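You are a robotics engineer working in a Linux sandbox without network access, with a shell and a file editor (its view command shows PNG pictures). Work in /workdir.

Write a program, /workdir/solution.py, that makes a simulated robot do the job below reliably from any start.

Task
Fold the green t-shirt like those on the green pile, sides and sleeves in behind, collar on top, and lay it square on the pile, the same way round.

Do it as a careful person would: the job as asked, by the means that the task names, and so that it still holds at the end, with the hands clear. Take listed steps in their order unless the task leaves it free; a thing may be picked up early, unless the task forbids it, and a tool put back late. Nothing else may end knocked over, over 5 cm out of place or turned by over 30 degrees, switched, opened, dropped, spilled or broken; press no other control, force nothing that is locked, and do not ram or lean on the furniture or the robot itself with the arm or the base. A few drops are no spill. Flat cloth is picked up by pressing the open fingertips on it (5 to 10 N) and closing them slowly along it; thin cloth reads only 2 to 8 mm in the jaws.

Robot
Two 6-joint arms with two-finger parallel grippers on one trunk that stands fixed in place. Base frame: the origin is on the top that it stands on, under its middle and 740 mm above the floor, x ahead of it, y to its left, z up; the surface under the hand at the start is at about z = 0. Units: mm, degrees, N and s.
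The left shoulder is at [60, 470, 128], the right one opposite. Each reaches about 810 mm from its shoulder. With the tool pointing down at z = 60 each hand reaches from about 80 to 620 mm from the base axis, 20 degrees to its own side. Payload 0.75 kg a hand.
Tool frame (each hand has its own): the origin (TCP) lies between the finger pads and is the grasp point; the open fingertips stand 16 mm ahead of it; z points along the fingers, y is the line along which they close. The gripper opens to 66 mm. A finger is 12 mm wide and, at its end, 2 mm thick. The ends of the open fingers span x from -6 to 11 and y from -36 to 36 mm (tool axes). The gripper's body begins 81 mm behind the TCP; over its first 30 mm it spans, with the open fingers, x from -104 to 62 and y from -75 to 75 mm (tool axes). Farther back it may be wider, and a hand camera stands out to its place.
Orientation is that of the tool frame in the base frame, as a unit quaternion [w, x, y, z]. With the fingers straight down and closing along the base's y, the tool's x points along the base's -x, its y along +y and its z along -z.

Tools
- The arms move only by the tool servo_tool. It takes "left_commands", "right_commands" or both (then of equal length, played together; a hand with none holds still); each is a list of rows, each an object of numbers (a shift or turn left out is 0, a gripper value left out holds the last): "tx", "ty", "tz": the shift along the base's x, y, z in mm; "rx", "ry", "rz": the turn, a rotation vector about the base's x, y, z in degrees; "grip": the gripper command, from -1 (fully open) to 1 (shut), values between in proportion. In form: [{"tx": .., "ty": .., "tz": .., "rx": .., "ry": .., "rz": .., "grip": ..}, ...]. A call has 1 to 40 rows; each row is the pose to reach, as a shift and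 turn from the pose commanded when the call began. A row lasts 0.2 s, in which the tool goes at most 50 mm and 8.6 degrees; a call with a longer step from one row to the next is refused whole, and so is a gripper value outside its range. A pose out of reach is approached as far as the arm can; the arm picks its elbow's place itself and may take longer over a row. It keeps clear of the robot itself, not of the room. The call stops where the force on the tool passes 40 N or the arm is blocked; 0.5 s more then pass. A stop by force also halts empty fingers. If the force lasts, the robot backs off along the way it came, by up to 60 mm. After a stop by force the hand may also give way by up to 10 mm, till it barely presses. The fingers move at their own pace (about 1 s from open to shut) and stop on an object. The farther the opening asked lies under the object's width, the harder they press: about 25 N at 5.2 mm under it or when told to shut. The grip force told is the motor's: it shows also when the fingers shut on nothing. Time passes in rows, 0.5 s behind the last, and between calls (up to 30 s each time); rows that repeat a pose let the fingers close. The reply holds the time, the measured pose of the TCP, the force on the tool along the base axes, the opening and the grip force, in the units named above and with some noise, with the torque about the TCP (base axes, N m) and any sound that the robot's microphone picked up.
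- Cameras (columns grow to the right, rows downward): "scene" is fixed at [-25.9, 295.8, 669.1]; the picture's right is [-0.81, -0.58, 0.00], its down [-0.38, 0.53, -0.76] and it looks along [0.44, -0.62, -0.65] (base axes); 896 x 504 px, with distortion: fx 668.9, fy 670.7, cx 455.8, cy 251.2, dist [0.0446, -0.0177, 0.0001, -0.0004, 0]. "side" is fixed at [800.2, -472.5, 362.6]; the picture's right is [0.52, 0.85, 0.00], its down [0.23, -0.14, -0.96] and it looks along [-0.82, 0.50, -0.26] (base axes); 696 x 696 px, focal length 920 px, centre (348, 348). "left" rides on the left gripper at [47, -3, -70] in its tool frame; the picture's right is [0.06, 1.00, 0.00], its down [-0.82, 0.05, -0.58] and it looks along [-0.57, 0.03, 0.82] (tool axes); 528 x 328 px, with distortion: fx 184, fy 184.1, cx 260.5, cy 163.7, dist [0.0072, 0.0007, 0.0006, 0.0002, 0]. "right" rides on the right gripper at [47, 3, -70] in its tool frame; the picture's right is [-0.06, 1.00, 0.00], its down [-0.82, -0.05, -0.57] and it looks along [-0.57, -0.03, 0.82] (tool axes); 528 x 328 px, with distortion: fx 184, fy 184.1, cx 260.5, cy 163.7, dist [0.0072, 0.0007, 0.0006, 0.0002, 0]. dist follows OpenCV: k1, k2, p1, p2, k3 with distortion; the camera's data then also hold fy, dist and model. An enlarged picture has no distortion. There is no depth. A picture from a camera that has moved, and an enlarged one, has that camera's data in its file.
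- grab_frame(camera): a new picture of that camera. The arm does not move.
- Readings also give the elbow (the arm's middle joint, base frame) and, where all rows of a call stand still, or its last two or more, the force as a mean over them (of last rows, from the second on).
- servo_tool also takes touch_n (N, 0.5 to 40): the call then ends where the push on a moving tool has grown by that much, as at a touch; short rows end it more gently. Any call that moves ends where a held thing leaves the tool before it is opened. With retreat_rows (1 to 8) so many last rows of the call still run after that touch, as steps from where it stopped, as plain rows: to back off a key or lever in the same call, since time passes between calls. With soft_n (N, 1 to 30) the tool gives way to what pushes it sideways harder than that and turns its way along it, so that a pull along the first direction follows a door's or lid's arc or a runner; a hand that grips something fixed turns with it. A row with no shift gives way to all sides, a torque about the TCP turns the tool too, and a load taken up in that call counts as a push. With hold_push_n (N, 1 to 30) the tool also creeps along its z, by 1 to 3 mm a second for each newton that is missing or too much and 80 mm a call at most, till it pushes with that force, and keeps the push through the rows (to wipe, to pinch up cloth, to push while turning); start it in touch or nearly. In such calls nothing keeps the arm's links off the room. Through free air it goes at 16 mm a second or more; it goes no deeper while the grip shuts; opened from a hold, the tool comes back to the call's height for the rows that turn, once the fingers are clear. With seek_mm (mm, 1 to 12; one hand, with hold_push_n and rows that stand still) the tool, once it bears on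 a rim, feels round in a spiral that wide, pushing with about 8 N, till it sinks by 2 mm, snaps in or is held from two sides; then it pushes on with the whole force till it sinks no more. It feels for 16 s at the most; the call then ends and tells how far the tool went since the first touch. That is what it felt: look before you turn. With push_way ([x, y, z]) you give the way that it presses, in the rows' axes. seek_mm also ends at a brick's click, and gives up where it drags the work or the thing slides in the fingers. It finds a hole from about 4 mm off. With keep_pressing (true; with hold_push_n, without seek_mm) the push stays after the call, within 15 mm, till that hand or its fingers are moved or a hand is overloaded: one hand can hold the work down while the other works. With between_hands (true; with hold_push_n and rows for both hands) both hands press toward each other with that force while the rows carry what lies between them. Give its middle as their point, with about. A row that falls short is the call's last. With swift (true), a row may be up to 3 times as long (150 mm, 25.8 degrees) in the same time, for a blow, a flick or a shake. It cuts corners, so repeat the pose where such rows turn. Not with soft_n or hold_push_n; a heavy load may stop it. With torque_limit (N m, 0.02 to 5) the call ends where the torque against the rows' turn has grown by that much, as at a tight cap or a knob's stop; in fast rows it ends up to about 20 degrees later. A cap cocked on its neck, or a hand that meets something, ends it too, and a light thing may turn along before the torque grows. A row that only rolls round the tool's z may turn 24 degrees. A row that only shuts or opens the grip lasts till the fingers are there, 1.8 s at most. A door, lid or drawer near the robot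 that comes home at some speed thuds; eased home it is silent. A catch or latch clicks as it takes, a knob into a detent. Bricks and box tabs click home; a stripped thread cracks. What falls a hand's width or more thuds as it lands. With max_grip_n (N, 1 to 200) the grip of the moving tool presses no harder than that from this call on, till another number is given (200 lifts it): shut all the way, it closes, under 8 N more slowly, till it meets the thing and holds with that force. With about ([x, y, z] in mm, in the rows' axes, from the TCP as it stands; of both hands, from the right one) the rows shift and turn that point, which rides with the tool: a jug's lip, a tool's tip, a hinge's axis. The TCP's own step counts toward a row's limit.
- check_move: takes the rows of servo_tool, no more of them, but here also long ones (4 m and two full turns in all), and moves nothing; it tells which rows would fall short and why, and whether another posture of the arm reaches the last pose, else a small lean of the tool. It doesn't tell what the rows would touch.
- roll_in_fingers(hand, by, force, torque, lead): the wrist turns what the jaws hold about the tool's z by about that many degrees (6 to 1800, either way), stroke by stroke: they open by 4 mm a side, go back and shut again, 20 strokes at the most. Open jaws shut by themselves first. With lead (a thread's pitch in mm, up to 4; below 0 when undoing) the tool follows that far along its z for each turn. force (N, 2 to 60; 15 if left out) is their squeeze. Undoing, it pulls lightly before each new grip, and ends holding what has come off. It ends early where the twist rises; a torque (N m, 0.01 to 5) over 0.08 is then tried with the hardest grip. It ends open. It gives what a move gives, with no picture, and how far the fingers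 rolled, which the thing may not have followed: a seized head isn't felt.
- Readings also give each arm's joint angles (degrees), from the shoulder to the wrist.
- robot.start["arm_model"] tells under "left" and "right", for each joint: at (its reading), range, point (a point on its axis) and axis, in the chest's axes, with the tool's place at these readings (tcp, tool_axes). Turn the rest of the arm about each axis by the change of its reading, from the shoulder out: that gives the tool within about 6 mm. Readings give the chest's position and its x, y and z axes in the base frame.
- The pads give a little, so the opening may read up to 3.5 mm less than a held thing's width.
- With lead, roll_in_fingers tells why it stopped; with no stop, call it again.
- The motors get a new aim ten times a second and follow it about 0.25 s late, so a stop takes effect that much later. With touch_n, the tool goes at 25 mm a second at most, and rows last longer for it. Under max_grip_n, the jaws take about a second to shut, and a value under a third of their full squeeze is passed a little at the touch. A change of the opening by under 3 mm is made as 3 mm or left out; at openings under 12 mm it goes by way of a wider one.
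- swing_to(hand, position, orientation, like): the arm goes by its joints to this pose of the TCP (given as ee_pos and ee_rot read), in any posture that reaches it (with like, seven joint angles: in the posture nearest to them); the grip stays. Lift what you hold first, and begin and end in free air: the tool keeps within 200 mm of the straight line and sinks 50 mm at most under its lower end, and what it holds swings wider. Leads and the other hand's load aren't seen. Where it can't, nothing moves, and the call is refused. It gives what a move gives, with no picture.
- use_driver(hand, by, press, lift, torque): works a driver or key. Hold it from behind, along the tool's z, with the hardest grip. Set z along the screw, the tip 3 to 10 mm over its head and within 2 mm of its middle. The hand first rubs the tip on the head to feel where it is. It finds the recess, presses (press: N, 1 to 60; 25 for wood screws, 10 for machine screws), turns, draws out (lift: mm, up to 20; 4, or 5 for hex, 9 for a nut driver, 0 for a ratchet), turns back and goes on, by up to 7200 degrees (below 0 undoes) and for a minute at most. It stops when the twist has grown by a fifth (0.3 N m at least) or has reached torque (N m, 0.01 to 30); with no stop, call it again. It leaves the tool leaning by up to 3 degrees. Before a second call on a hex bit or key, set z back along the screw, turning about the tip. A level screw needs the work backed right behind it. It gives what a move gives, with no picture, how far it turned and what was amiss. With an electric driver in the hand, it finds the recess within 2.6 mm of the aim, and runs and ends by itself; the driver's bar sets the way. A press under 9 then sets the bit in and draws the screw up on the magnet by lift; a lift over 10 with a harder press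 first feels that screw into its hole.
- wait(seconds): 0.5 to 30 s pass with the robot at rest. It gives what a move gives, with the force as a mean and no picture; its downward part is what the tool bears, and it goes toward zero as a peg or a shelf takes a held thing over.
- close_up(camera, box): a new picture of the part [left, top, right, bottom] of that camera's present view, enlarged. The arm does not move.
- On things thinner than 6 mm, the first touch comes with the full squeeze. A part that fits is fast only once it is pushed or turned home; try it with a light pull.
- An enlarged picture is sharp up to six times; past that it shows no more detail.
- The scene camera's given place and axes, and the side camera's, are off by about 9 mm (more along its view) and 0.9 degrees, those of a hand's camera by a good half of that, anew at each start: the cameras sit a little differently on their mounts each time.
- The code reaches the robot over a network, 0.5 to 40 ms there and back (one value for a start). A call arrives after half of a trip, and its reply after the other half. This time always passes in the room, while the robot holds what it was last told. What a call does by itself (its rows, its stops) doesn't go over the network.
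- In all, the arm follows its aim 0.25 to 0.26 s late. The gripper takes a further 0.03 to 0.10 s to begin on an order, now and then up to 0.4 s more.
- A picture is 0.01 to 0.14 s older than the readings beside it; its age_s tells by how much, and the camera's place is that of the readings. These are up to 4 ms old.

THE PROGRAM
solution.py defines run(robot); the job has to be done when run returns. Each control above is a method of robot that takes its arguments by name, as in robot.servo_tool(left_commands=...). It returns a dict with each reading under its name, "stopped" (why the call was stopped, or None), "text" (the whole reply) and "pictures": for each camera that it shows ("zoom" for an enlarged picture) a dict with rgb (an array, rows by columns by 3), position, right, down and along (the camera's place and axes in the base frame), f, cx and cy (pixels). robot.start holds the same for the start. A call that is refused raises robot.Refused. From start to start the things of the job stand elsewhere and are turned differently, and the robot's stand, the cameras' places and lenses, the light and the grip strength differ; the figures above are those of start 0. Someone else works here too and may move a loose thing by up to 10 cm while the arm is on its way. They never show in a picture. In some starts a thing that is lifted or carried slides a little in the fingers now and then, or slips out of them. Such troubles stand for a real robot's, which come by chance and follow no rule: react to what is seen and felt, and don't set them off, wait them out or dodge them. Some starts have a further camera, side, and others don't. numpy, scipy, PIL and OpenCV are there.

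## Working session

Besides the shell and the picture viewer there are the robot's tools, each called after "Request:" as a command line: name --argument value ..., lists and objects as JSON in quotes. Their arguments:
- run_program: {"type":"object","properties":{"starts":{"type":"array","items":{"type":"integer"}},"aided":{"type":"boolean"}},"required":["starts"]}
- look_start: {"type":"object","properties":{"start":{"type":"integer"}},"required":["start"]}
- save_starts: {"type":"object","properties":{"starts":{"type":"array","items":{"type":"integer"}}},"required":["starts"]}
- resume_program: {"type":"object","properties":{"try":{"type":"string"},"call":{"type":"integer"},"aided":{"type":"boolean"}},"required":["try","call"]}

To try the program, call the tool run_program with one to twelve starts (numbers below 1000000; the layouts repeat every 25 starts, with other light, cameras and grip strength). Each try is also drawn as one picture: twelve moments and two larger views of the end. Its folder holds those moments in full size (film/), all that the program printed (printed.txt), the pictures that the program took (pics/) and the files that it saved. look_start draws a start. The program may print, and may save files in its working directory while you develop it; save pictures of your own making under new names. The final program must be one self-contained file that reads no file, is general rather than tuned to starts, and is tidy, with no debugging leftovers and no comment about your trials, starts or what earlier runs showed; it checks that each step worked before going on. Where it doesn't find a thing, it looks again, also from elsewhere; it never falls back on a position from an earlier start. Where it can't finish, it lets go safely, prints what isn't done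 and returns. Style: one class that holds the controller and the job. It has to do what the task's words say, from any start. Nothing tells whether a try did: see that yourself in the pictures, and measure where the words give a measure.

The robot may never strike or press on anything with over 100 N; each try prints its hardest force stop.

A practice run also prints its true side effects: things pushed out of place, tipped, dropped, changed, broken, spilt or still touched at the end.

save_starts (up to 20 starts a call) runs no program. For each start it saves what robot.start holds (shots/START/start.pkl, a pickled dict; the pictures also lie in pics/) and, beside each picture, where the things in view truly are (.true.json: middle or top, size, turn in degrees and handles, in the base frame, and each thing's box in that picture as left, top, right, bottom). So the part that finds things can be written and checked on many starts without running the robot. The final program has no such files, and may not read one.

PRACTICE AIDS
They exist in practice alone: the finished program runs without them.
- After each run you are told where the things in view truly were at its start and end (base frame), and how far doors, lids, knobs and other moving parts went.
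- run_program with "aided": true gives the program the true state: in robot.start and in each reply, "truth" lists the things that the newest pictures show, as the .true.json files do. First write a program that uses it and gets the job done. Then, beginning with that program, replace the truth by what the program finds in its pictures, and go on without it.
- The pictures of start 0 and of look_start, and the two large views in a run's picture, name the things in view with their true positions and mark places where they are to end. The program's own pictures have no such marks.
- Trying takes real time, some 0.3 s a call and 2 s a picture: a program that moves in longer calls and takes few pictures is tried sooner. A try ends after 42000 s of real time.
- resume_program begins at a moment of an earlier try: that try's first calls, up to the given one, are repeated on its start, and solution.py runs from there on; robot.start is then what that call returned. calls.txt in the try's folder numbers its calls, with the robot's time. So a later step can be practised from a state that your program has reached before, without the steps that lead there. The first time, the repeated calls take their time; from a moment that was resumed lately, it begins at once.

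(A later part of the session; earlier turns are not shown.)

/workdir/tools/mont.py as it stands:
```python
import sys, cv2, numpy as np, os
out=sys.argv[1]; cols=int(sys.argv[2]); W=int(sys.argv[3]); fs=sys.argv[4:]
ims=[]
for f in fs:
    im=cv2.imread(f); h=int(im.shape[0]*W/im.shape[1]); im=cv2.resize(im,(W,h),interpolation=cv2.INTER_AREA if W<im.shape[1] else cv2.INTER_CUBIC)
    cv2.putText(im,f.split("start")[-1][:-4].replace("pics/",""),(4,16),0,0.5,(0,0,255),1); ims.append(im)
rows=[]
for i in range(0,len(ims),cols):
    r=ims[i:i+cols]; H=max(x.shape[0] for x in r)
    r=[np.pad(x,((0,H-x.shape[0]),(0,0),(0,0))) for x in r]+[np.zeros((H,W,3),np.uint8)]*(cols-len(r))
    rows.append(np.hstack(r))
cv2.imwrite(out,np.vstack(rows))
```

View /workdir/view/m.png

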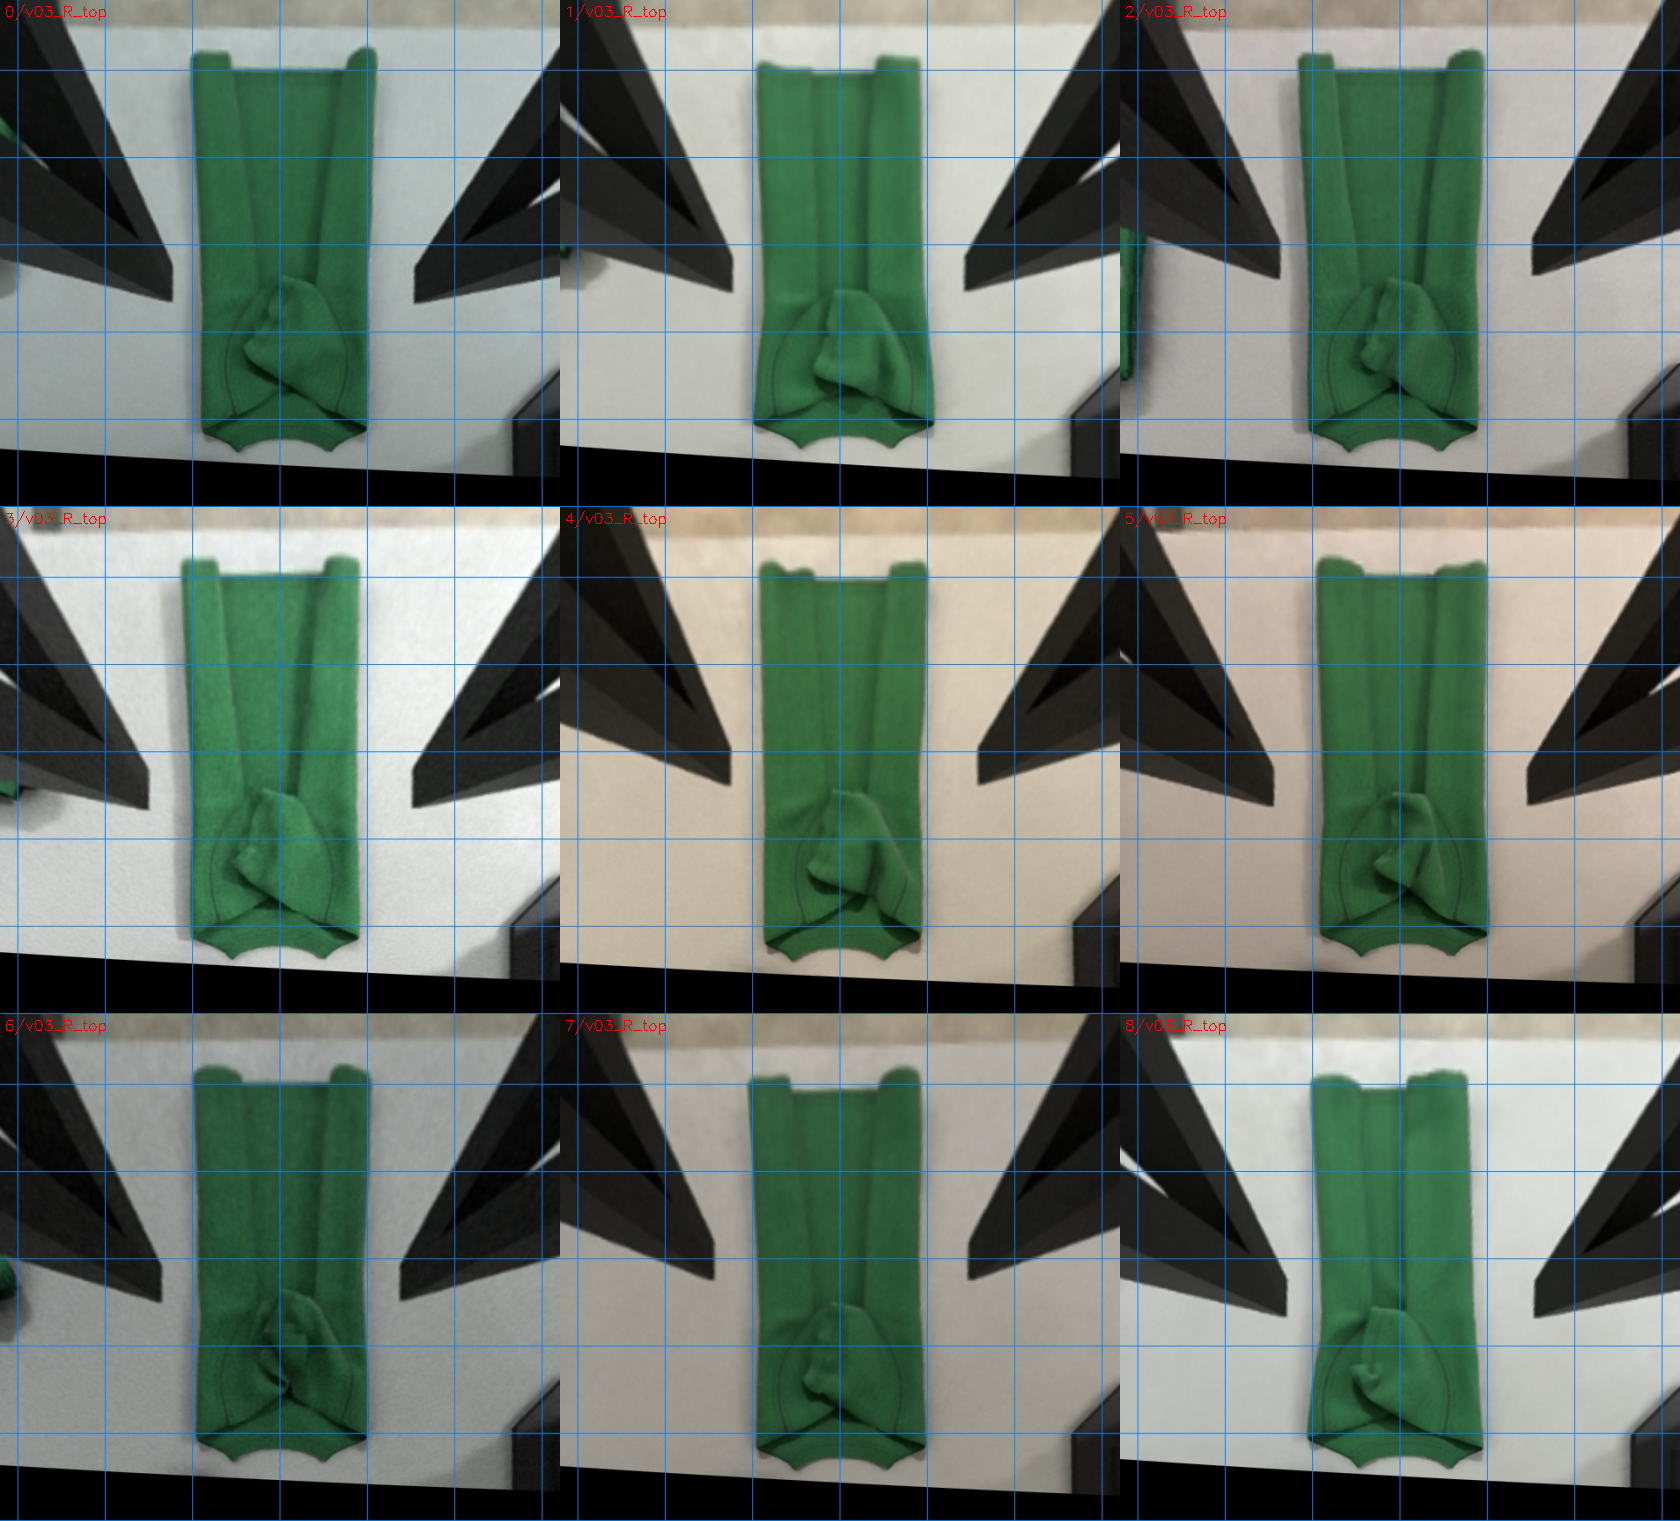

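View /workdir/view/m2.png

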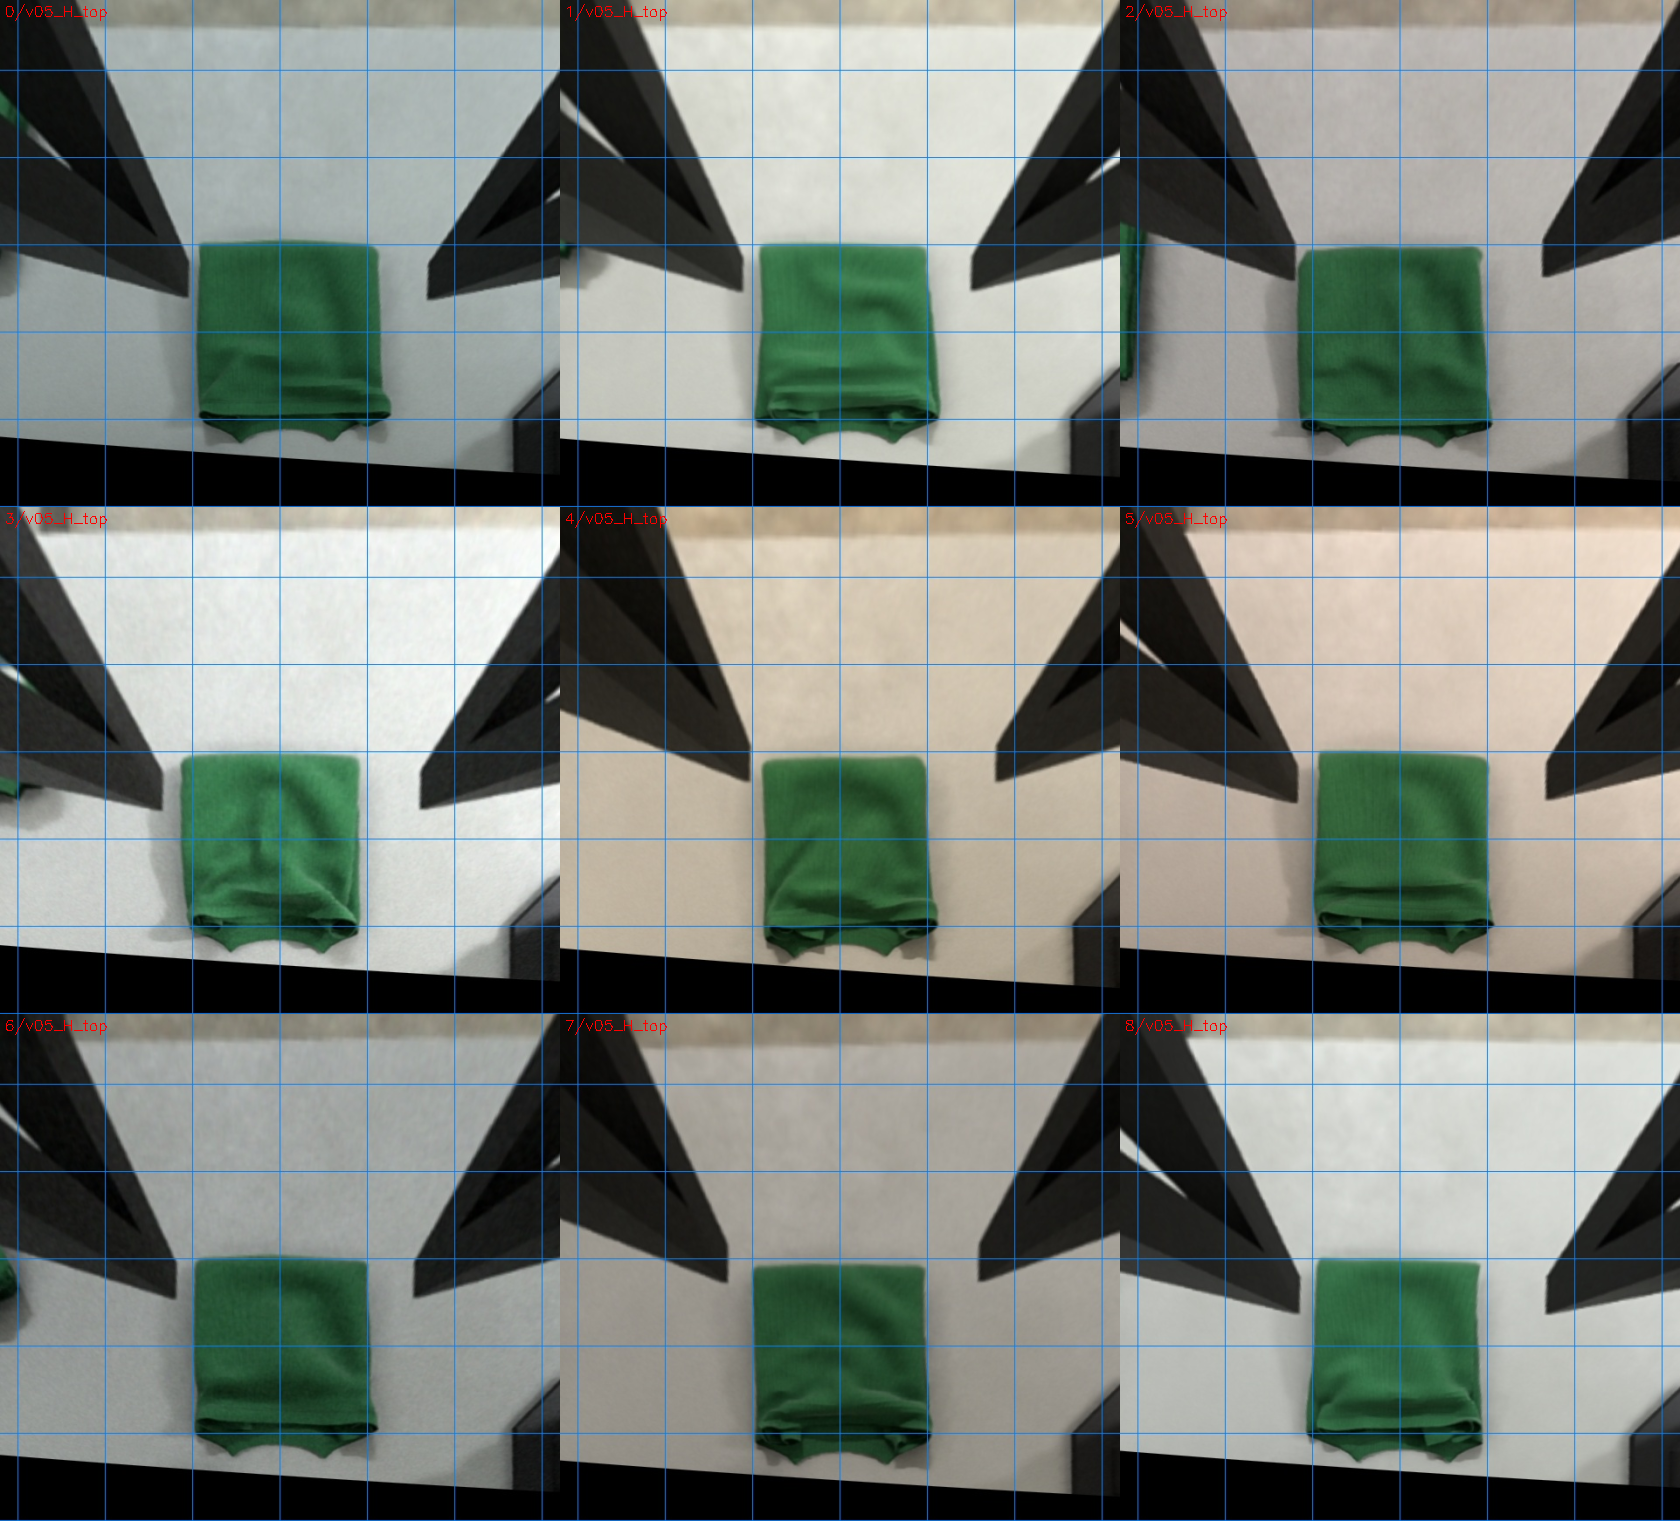

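View /workdir/view/m3.png

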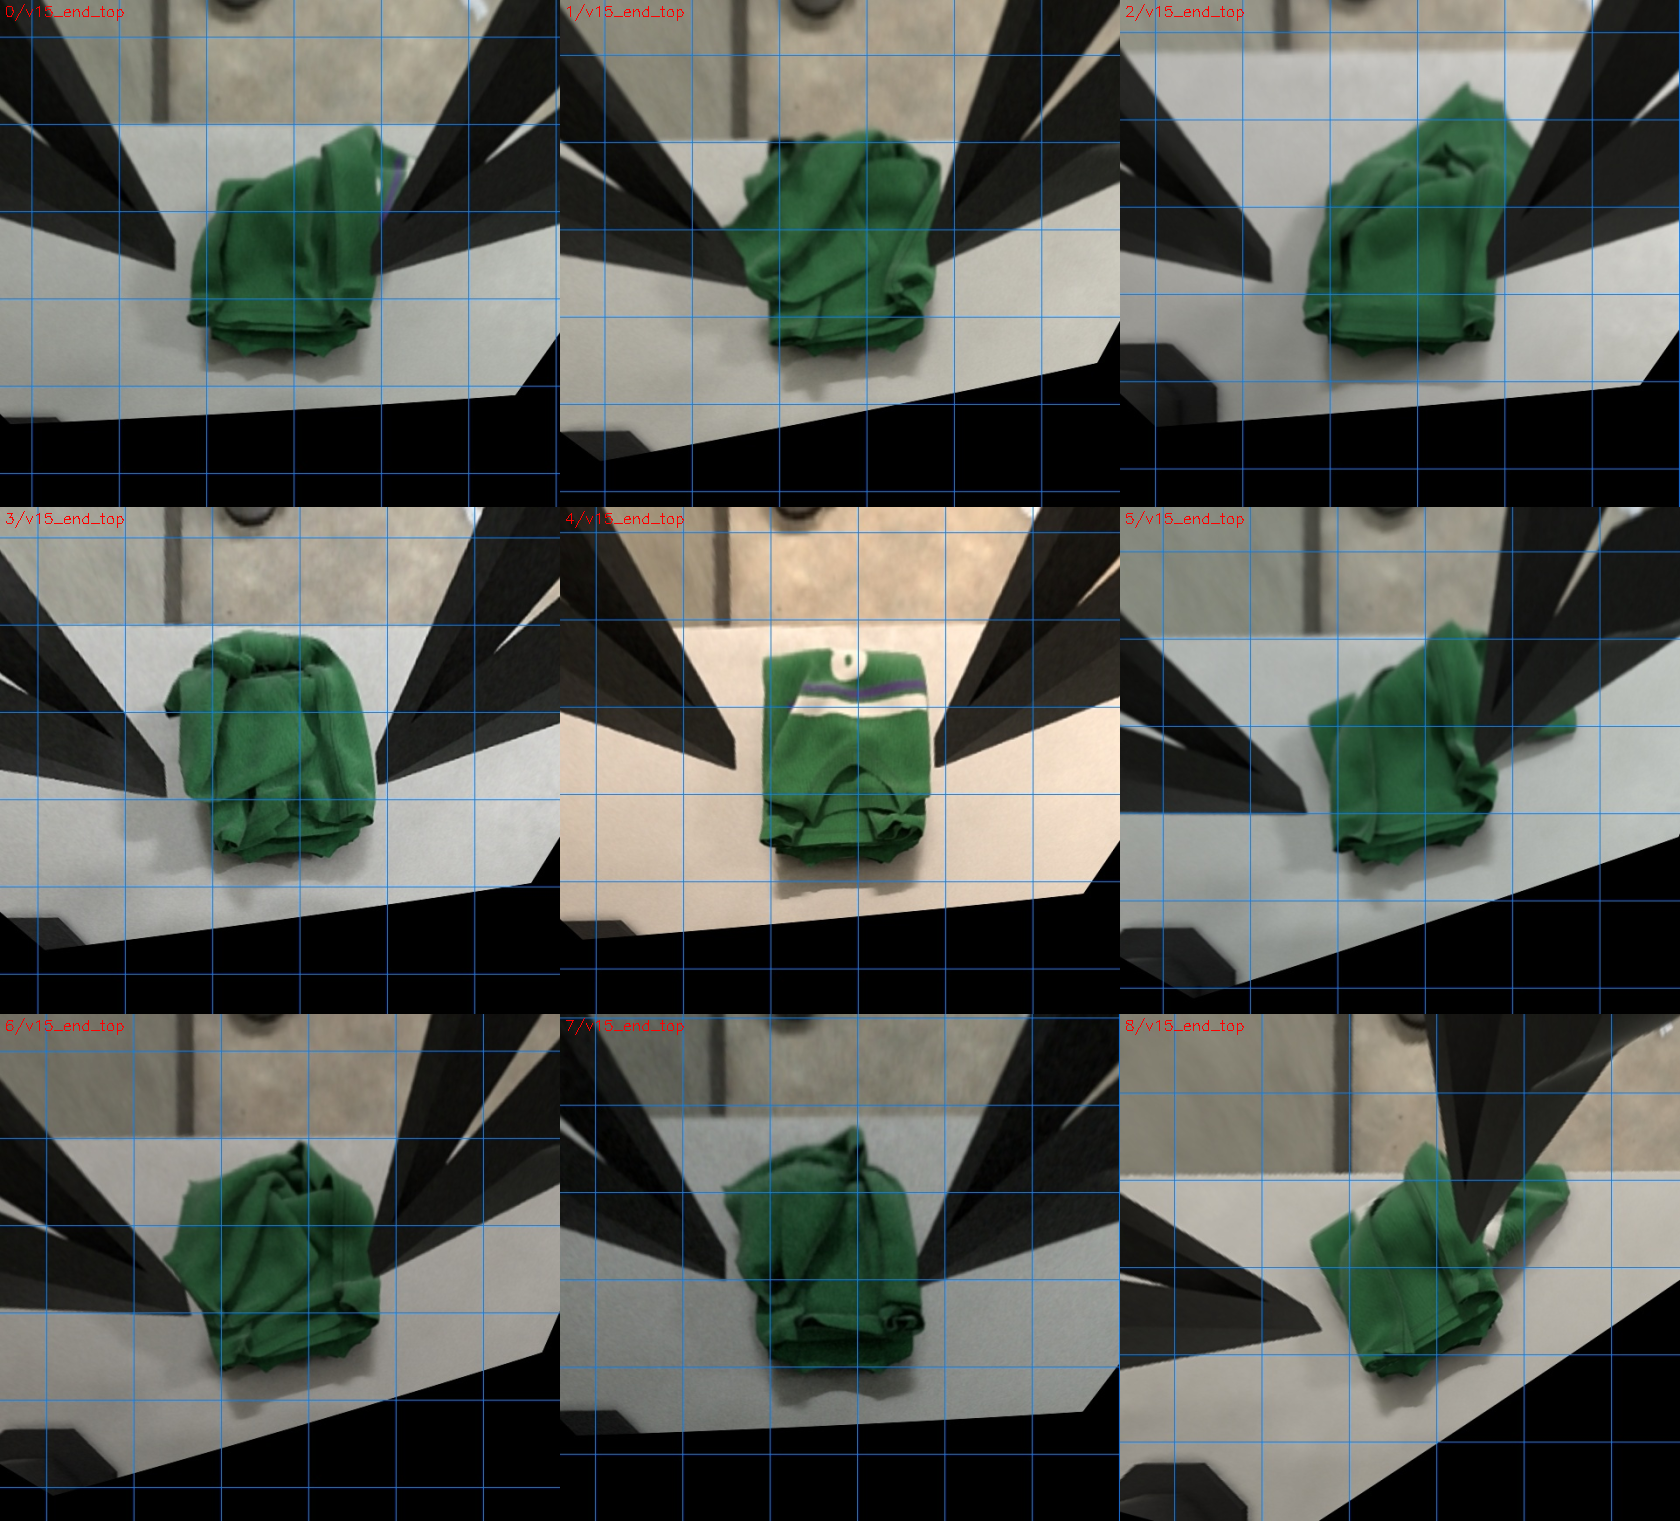

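```bash
cd /workdir; ls runs/013_start0 runs/013_start1 | head -60; python tools/mont.py view/m.png 3 560 runs/013_start?/v0?_S_top.jpg; python tools/mont.py view/m2.png 4 450 runs/013_start[0-7]/v*_open_zoom.jpg;  python tools/mont.py view/m3.png 3 560 runs/013_start?/v*_hang_scene.jpg; for i in 0 1 2 3 4 5 6 7 8; do echo == $i; grep -A40 "^tip" runs/013_start$i/log.txt | grep -A9 spare | tail -6 | cut -c1-170; done
```

```text
runs/013_start0:
calls.txt
film
film.png
log.txt
pics
printed.txt
solution.py
v01_L_top.jpg
v02_L_side.jpg
v03_R_top.jpg
v04_R_side.jpg
v05_H_top.jpg
v06_H_side.jpg
v07_S_top.jpg
v08_S_side.jpg
v09_open_zoom.jpg
v10_open_zoom.jpg
v11_hang_side.jpg
v12_hang_scene.jpg
v13_laid_side.jpg
v14_laid_scene.jpg
v15_end_top.jpg
v16_end_left.jpg
v17_end_scene.jpg
v18_end_side.jpg

runs/013_start1:
calls.txt
film
film.png
log.txt
pics
printed.txt
solution.py
v01_L_top.jpg
v02_L_side.jpg
v03_R_top.jpg
v04_R_side.jpg
v05_H_top.jpg
v06_H_side.jpg
v07_S_top.jpg
v08_S_side.jpg
v09_open_zoom.jpg
v10_open_zoom.jpg
v11_hang_side.jpg
v12_hang_scene.jpg
v13_laid_side.jpg
v14_laid_scene.jpg
v15_end_top.jpg
v16_end_left.jpg
v17_end_scene.jpg
v18_end_side.jpg
== 0
t=138.0 r=927 n=2 r want [ 463.2 -179.3    6.    98.    -3.6   25.7] err [ 1.8  0.4  4.5 -0.6  0.5  0.4] F [-1.2, -1.9, 8.3] w 56.3 0.6 
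t=140.8 r=1009 n=11 l want [419.  -44.2   6.  -82.    4.6 -32.7] err [11.9 -1.9  4.   0.8  1.2 -1.3] F [4.5, -5.2, 7.9] w 6.5 9.6 
t=140.8 r=1009 n=11 r want [ 438.5 -182.8    6.    98.    -3.6   25.7] err [ 6.2  2.8  4.3 -0.8  1.3  0.8] F [3.4, 0.7, 7.0] w 4.2 24.7 
t=144.6 r=1106 n=16 l want [486.5 188.  260.  -90.   20.  -33. ] err [ 0.2 -1.8 -4.1  0.3 -1.2  0.4] F [-4.5, 1.4, -2.5] w 4.7 24.7 
t=144.6 r=1106 n=16 r want [486.5  44.  260.   90.   26.4  33.7] err [ 2.3  2.5 -8.8  0.4 -0.3 -1.5] F [-5.1, -6.1, -3.2] w 4.0 24.7 
  TRUTH hang [[499.0, 55.0, 259.0], [488.0, 194.0, 261.0], [447.0, -24.0, 26.0], [427.0, 18.0, 65.0]] [449.0, 27.0, 8.0] 279.0
== 1
t=136.5 r=944 n=2 r want [ 453.5 -174.1    6.    97.5   -3.4   25.8] err [ 2.5  0.6  6.9 -0.4  0.4  1. ] F [1.0, -1.8, 11.4] w 66.0 0.2 
t=139.2 r=1024 n=11 l want [406.5 -39.    6.  -82.5   4.3 -32.7] err [12.6  0.8  6.5  1.   1.8 -1.3] F [4.9, -5.3, 7.2] w 5.8 17.7 
t=139.2 r=1024 n=11 r want [ 424.8 -177.8    6.    97.5   -3.4   25.8] err [ 4.7  2.5  7.2 -0.4  0.8  0.9] F [6.4, 1.1, 7.9] w 3.8 28.2 
t=143.2 r=1124 n=17 l want [496.2 221.  260.  -82.   24.4 -29.9] err [ 2.5  0.8 -7.3  0.3 -0.6  0.1] F [-4.1, 0.4, -3.4] w 5.0 28.2 
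t=143.2 r=1124 n=17 r want [516.2  78.4 260.   98.   30.3  45.4] err [  0.8  -0.2 -10.6   0.3  -0.7  -1.1] F [-5.1, -7.2, -4.5] w 3.6 27.9 
  TRUTH hang [[543.0, 97.0, 254.0], [523.0, 220.0, 248.0], [558.0, 194.0, 163.0], [459.0, 39.0, 42.0]] [522.0, 232.0, 140.0] 277.0
== 2
t=136.4 r=877 n=2 r want [ 454.7 -178.9    6.    96.5   -2.9   25.8] err [ 2.4 -1.1  5.1 -0.7  0.7  0.7] F [-0.2, -2.5, 8.5] w 50.2 0.9 
t=139.1 r=958 n=11 l want [416.9 -42.2   6.  -83.5   3.7 -32.8] err [ 9.7 -0.9  1.2  1.   1.4 -1.5] F [4.7, -4.1, 7.2] w 4.0 20.0 
t=139.1 r=958 n=11 r want [ 432.8 -181.3    6.    96.5   -2.9   25.8] err [ 6.2  1.1  4.6 -1.   1.3  1.3] F [4.0, 1.2, 7.6] w 4.2 12.9 
t=142.9 r=1044 n=16 l want [380.2 194.3 260.  -89.   20.6 -32.6] err [ 5.2 -2.8 -3.   0.5 -0.   0. ] F [3.2, -2.2, 1.8] w 3.8 19.7 
t=142.9 r=1044 n=16 r want [382.7  50.4 260.   91.   19.5  26.3] err [-0.9  0.9 -6.2  0.8 -0.3 -0.7] F [-4.0, -7.9, -4.2] w 3.6 20.1 
  TRUTH hang [[382.0, 50.0, 260.0], [388.0, 190.0, 254.0], [360.0, -12.0, 15.0], [399.0, 25.0, 19.0]] [435.0, -63.0, 2.0] 276.0
== 3
t=136.3 r=864 n=2 r want [ 456.7 -174.5    6.    96.5   -2.9   25.8] err [ 0.8 -0.2  2.8 -0.5 -0.   0.5] F [1.4, -1.6, 6.5] w 56.2 0.4 
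t=139.1 r=938 n=11 l want [414.7 -26.3   6.  -83.5   3.7 -32.8] err [10.6 -0.1 -0.6  1.1  1.5 -1.4] F [5.7, -5.3, 6.9] w 4.2 21.0 
t=139.1 r=938 n=11 r want [ 431.9 -177.3    6.    96.5   -2.9   25.8] err [ 5.3  1.3  2.2 -0.8  1.1  0.8] F [5.8, 2.0, 7.6] w 3.8 21.0 
t=143.1 r=1026 n=17 l want [472.2 212.4 260.  -85.   22.8 -31.1] err [ 2.8  0.8 -7.2  0.9 -0.7  0.3] F [-2.3, 0.6, -3.6] w 3.8 20.9 
t=143.1 r=1026 n=17 r want [485.8  57.  260.   95.   25.2  37. ] err [ 0.3 -0.2 -8.3  0.4 -1.  -1. ] F [-5.8, -8.0, -3.9] w 3.2 21.1 
  TRUTH hang [[481.0, 70.0, 265.0], [481.0, 209.0, 268.0], [548.0, 212.0, 138.0], [515.0, 177.0, 128.0]] [471.0, 260.0, 135.0] 276.0
== 4
t=136.1 r=891 n=2 r want [ 454.8 -176.2    6.    98.    -3.6   25.7] err [ 2.1 -0.5  3.5 -0.4  0.2  0.2] F [0.6, -0.7, 7.0] w 65.9 0.0 
t=138.9 r=962 n=11 l want [404.9 -29.7   6.  -82.    4.6 -32.7] err [13.3  1.5  2.   0.8  1.5 -1.3] F [5.2, -3.6, 7.3] w 6.9 6.6 
t=138.9 r=962 n=11 r want [ 426.1 -180.2    6.    98.    -3.6   25.7] err [ 7.   1.6  2.9 -0.9  1.1  0.8] F [4.7, 0.9, 8.5] w 5.3 16.4 
t=143.1 r=1062 n=17 l want [470.7 203.6 260.  -88.   21.1 -32.3] err [ 0.3 -0.4 -3.4 -0.  -0.8 -0.2] F [-4.8, 1.4, -2.5] w 4.8 23.1 
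t=143.1 r=1062 n=17 r want [476.1  47.7 260.   92.   24.7  33.7] err [ 0.1  1.5 -7.8  0.3 -0.6 -1.3] F [-6.5, -7.1, -3.8] w 4.6 15.3 
  TRUTH hang [[503.0, 79.0, 277.0], [486.0, 201.0, 271.0], [489.0, 82.0, 194.0], [482.0, 124.0, 159.0]] [526.0, 120.0, 253.0] 286.0
== 5
t=136.5 r=928 n=2 r want [ 455.9 -182.6    6.    95.    -2.3   25.9] err [ 2.4  0.   4.2 -0.6  0.9  0.4] F [1.6, -0.8, 9.5] w 49.9 0.6 
t=139.2 r=1005 n=11 l want [420.7 -33.1   6.  -85.    2.9 -32.9] err [10.  -0.7  7.1  0.7  1.4 -1.7] F [5.7, -4.9, 7.1] w 7.7 5.6 
t=139.2 r=1005 n=11 r want [ 434.  -184.6    6.    95.    -2.3   25.9] err [ 5.5  2.7  3.4 -0.4  1.1  0.9] F [3.9, 1.0, 8.9] w 4.0 26.5 
t=143.4 r=1106 n=18 l want [470.7 239.2 260.  -75.   27.9 -26.7] err [ 2.5 -0.9 -7.1 -0.4 -0.8 -0. ] F [5.4, -2.2, 1.5] w 4.0 32.5 
t=143.4 r=1106 n=18 r want [511.1  88.5 260.  105.   27.7  49. ] err [  3.   -0.  -11.4  -0.5  -0.5  -1.2] F [-6.5, -8.0, -3.2] w 3.7 25.6 
  TRUTH hang [[516.0, 120.0, 258.0], [487.0, 242.0, 260.0], [454.0, -13.0, 26.0], [453.0, 23.0, 41.0]] [469.0, -42.0, 2.0] 265.0
== 6
t=135.4 r=924 n=2 r want [ 458.3 -170.2    6.    94.5   -2.    25.9] err [ 1.   0.1  4.3 -0.2 -0.1  0.4] F [-3.1, -3.1, 10.5] w 56.2 0.9 
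t=138.2 r=1004 n=11 l want [423.3 -44.6   6.  -85.5   2.6 -32.9] err [ 9.2 -0.5  5.1  0.8  1.3 -1.6] F [3.3, -2.9, 7.2] w 4.6 30.5 
t=138.2 r=1004 n=11 r want [ 433.4 -172.2    6.    94.5   -2.    25.9] err [ 6.8  2.6  4.2 -0.5  1.1  0.6] F [6.2, 3.3, 8.2] w 4.4 6.8 
t=142.2 r=1096 n=17 l want [468.2 227.6 260.  -77.   26.9 -27.7] err [ 3.  -5.2 -5.2 -0.1 -1.2  0. ] F [4.1, -1.5, 1.4] w 4.2 31.0 
t=142.2 r=1096 n=17 r want [497.9  98.9 260.  103.   27.7  48.1] err [  2.4   2.  -10.8   0.3  -0.9  -1.4] F [-6.4, -6.6, -1.7] w 4.0 6.7 
  TRUTH hang [[532.0, 114.0, 249.0], [470.0, 226.0, 253.0], [515.0, 180.0, 143.0], [483.0, 42.0, 1.0]] [518.0, 233.0, 134.0] 277.0
== 7
t=137.2 r=902 n=2 r want [ 444.9 -166.3    6.    96.    -2.7   25.9] err [ 2.5 -0.1  4.5 -0.2  0.3  0.5] F [0.5, -1.2, 7.5] w 66.1 0.0 
t=139.9 r=981 n=11 l want [402.7 -42.    6.  -84.    3.4 -32.8] err [11.1 -1.   5.9  0.8  1.2 -1.2] F [5.4, -4.3, 8.0] w 6.3 23.5 
t=139.9 r=981 n=11 r want [ 416.  -169.3    6.    96.    -2.7   25.9] err [ 6.5  2.2  3.9 -0.6  0.9  1.1] F [5.7, 2.8, 7.3] w 7.3 12.4 
t=143.6 r=1069 n=15 l want [449.6 183.6 260.  -91.   19.4 -33.3] err [ 2.8 -2.8 -8.5  0.4 -0.9  0.5] F [0.9, -1.6, -0.2] w 6.3 23.0 
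t=143.6 r=1069 n=15 r want [447.3  51.7 260.   89.   24.   30.5] err [ 0.7  1.7 -9.3  1.1 -1.2 -0.9] F [-6.0, -8.2, -4.1] w 6.3 8.0 
  TRUTH hang [[457.0, 69.0, 263.0], [473.0, 181.0, 254.0], [524.0, 170.0, 146.0], [506.0, 117.0, 72.0]] [533.0, 216.0, 148.0] 275.0
== 8
t=135.0 r=970 n=2 r want [ 457.9 -173.8    6.    94.5   -2.    25.9] err [ 1.2  0.6  3.8 -0.4  0.6  0.9] F [-1.6, -2.3, 10.0] w 50.4 0.5 
t=137.7 r=1048 n=11 l want [425.9 -47.9   6.  -85.5   2.6 -32.9] err [ 7.6 -2.2  9.4  0.7  1.  -1.5] F [5.4, -5.2, 7.2] w 4.5 16.0 
t=137.7 r=1048 n=11 r want [ 436.  -175.5    6.    94.5   -2.    25.9] err [ 6.7  1.8  4.  -0.5  1.1  1. ] F [6.5, 2.5, 8.5] w 7.8 4.4 
t=142.1 r=1157 n=19 l want [483.5 266.4 260.  -60.   33.8 -18.6] err [ 4.  -3.4 -5.3 -0.2 -1.   0.3] F [5.7, -2.8, 1.8] w 4.2 15.3 
t=142.1 r=1157 n=19 r want [549.5 152.1 260.  120.   40.2  78.1] err [  2.6   1.2 -16.    0.2  -0.9  -1.3] F [-4.6, -2.8, 2.1] w 2.8 24.8 
  TRUTH hang [[549.0, 203.0, 249.0], [507.0, 272.0, 257.0], [510.0, 20.0, 6.0], [472.0, 38.0, 19.0]] [510.0, -4.0, 2.0] 266.0
```

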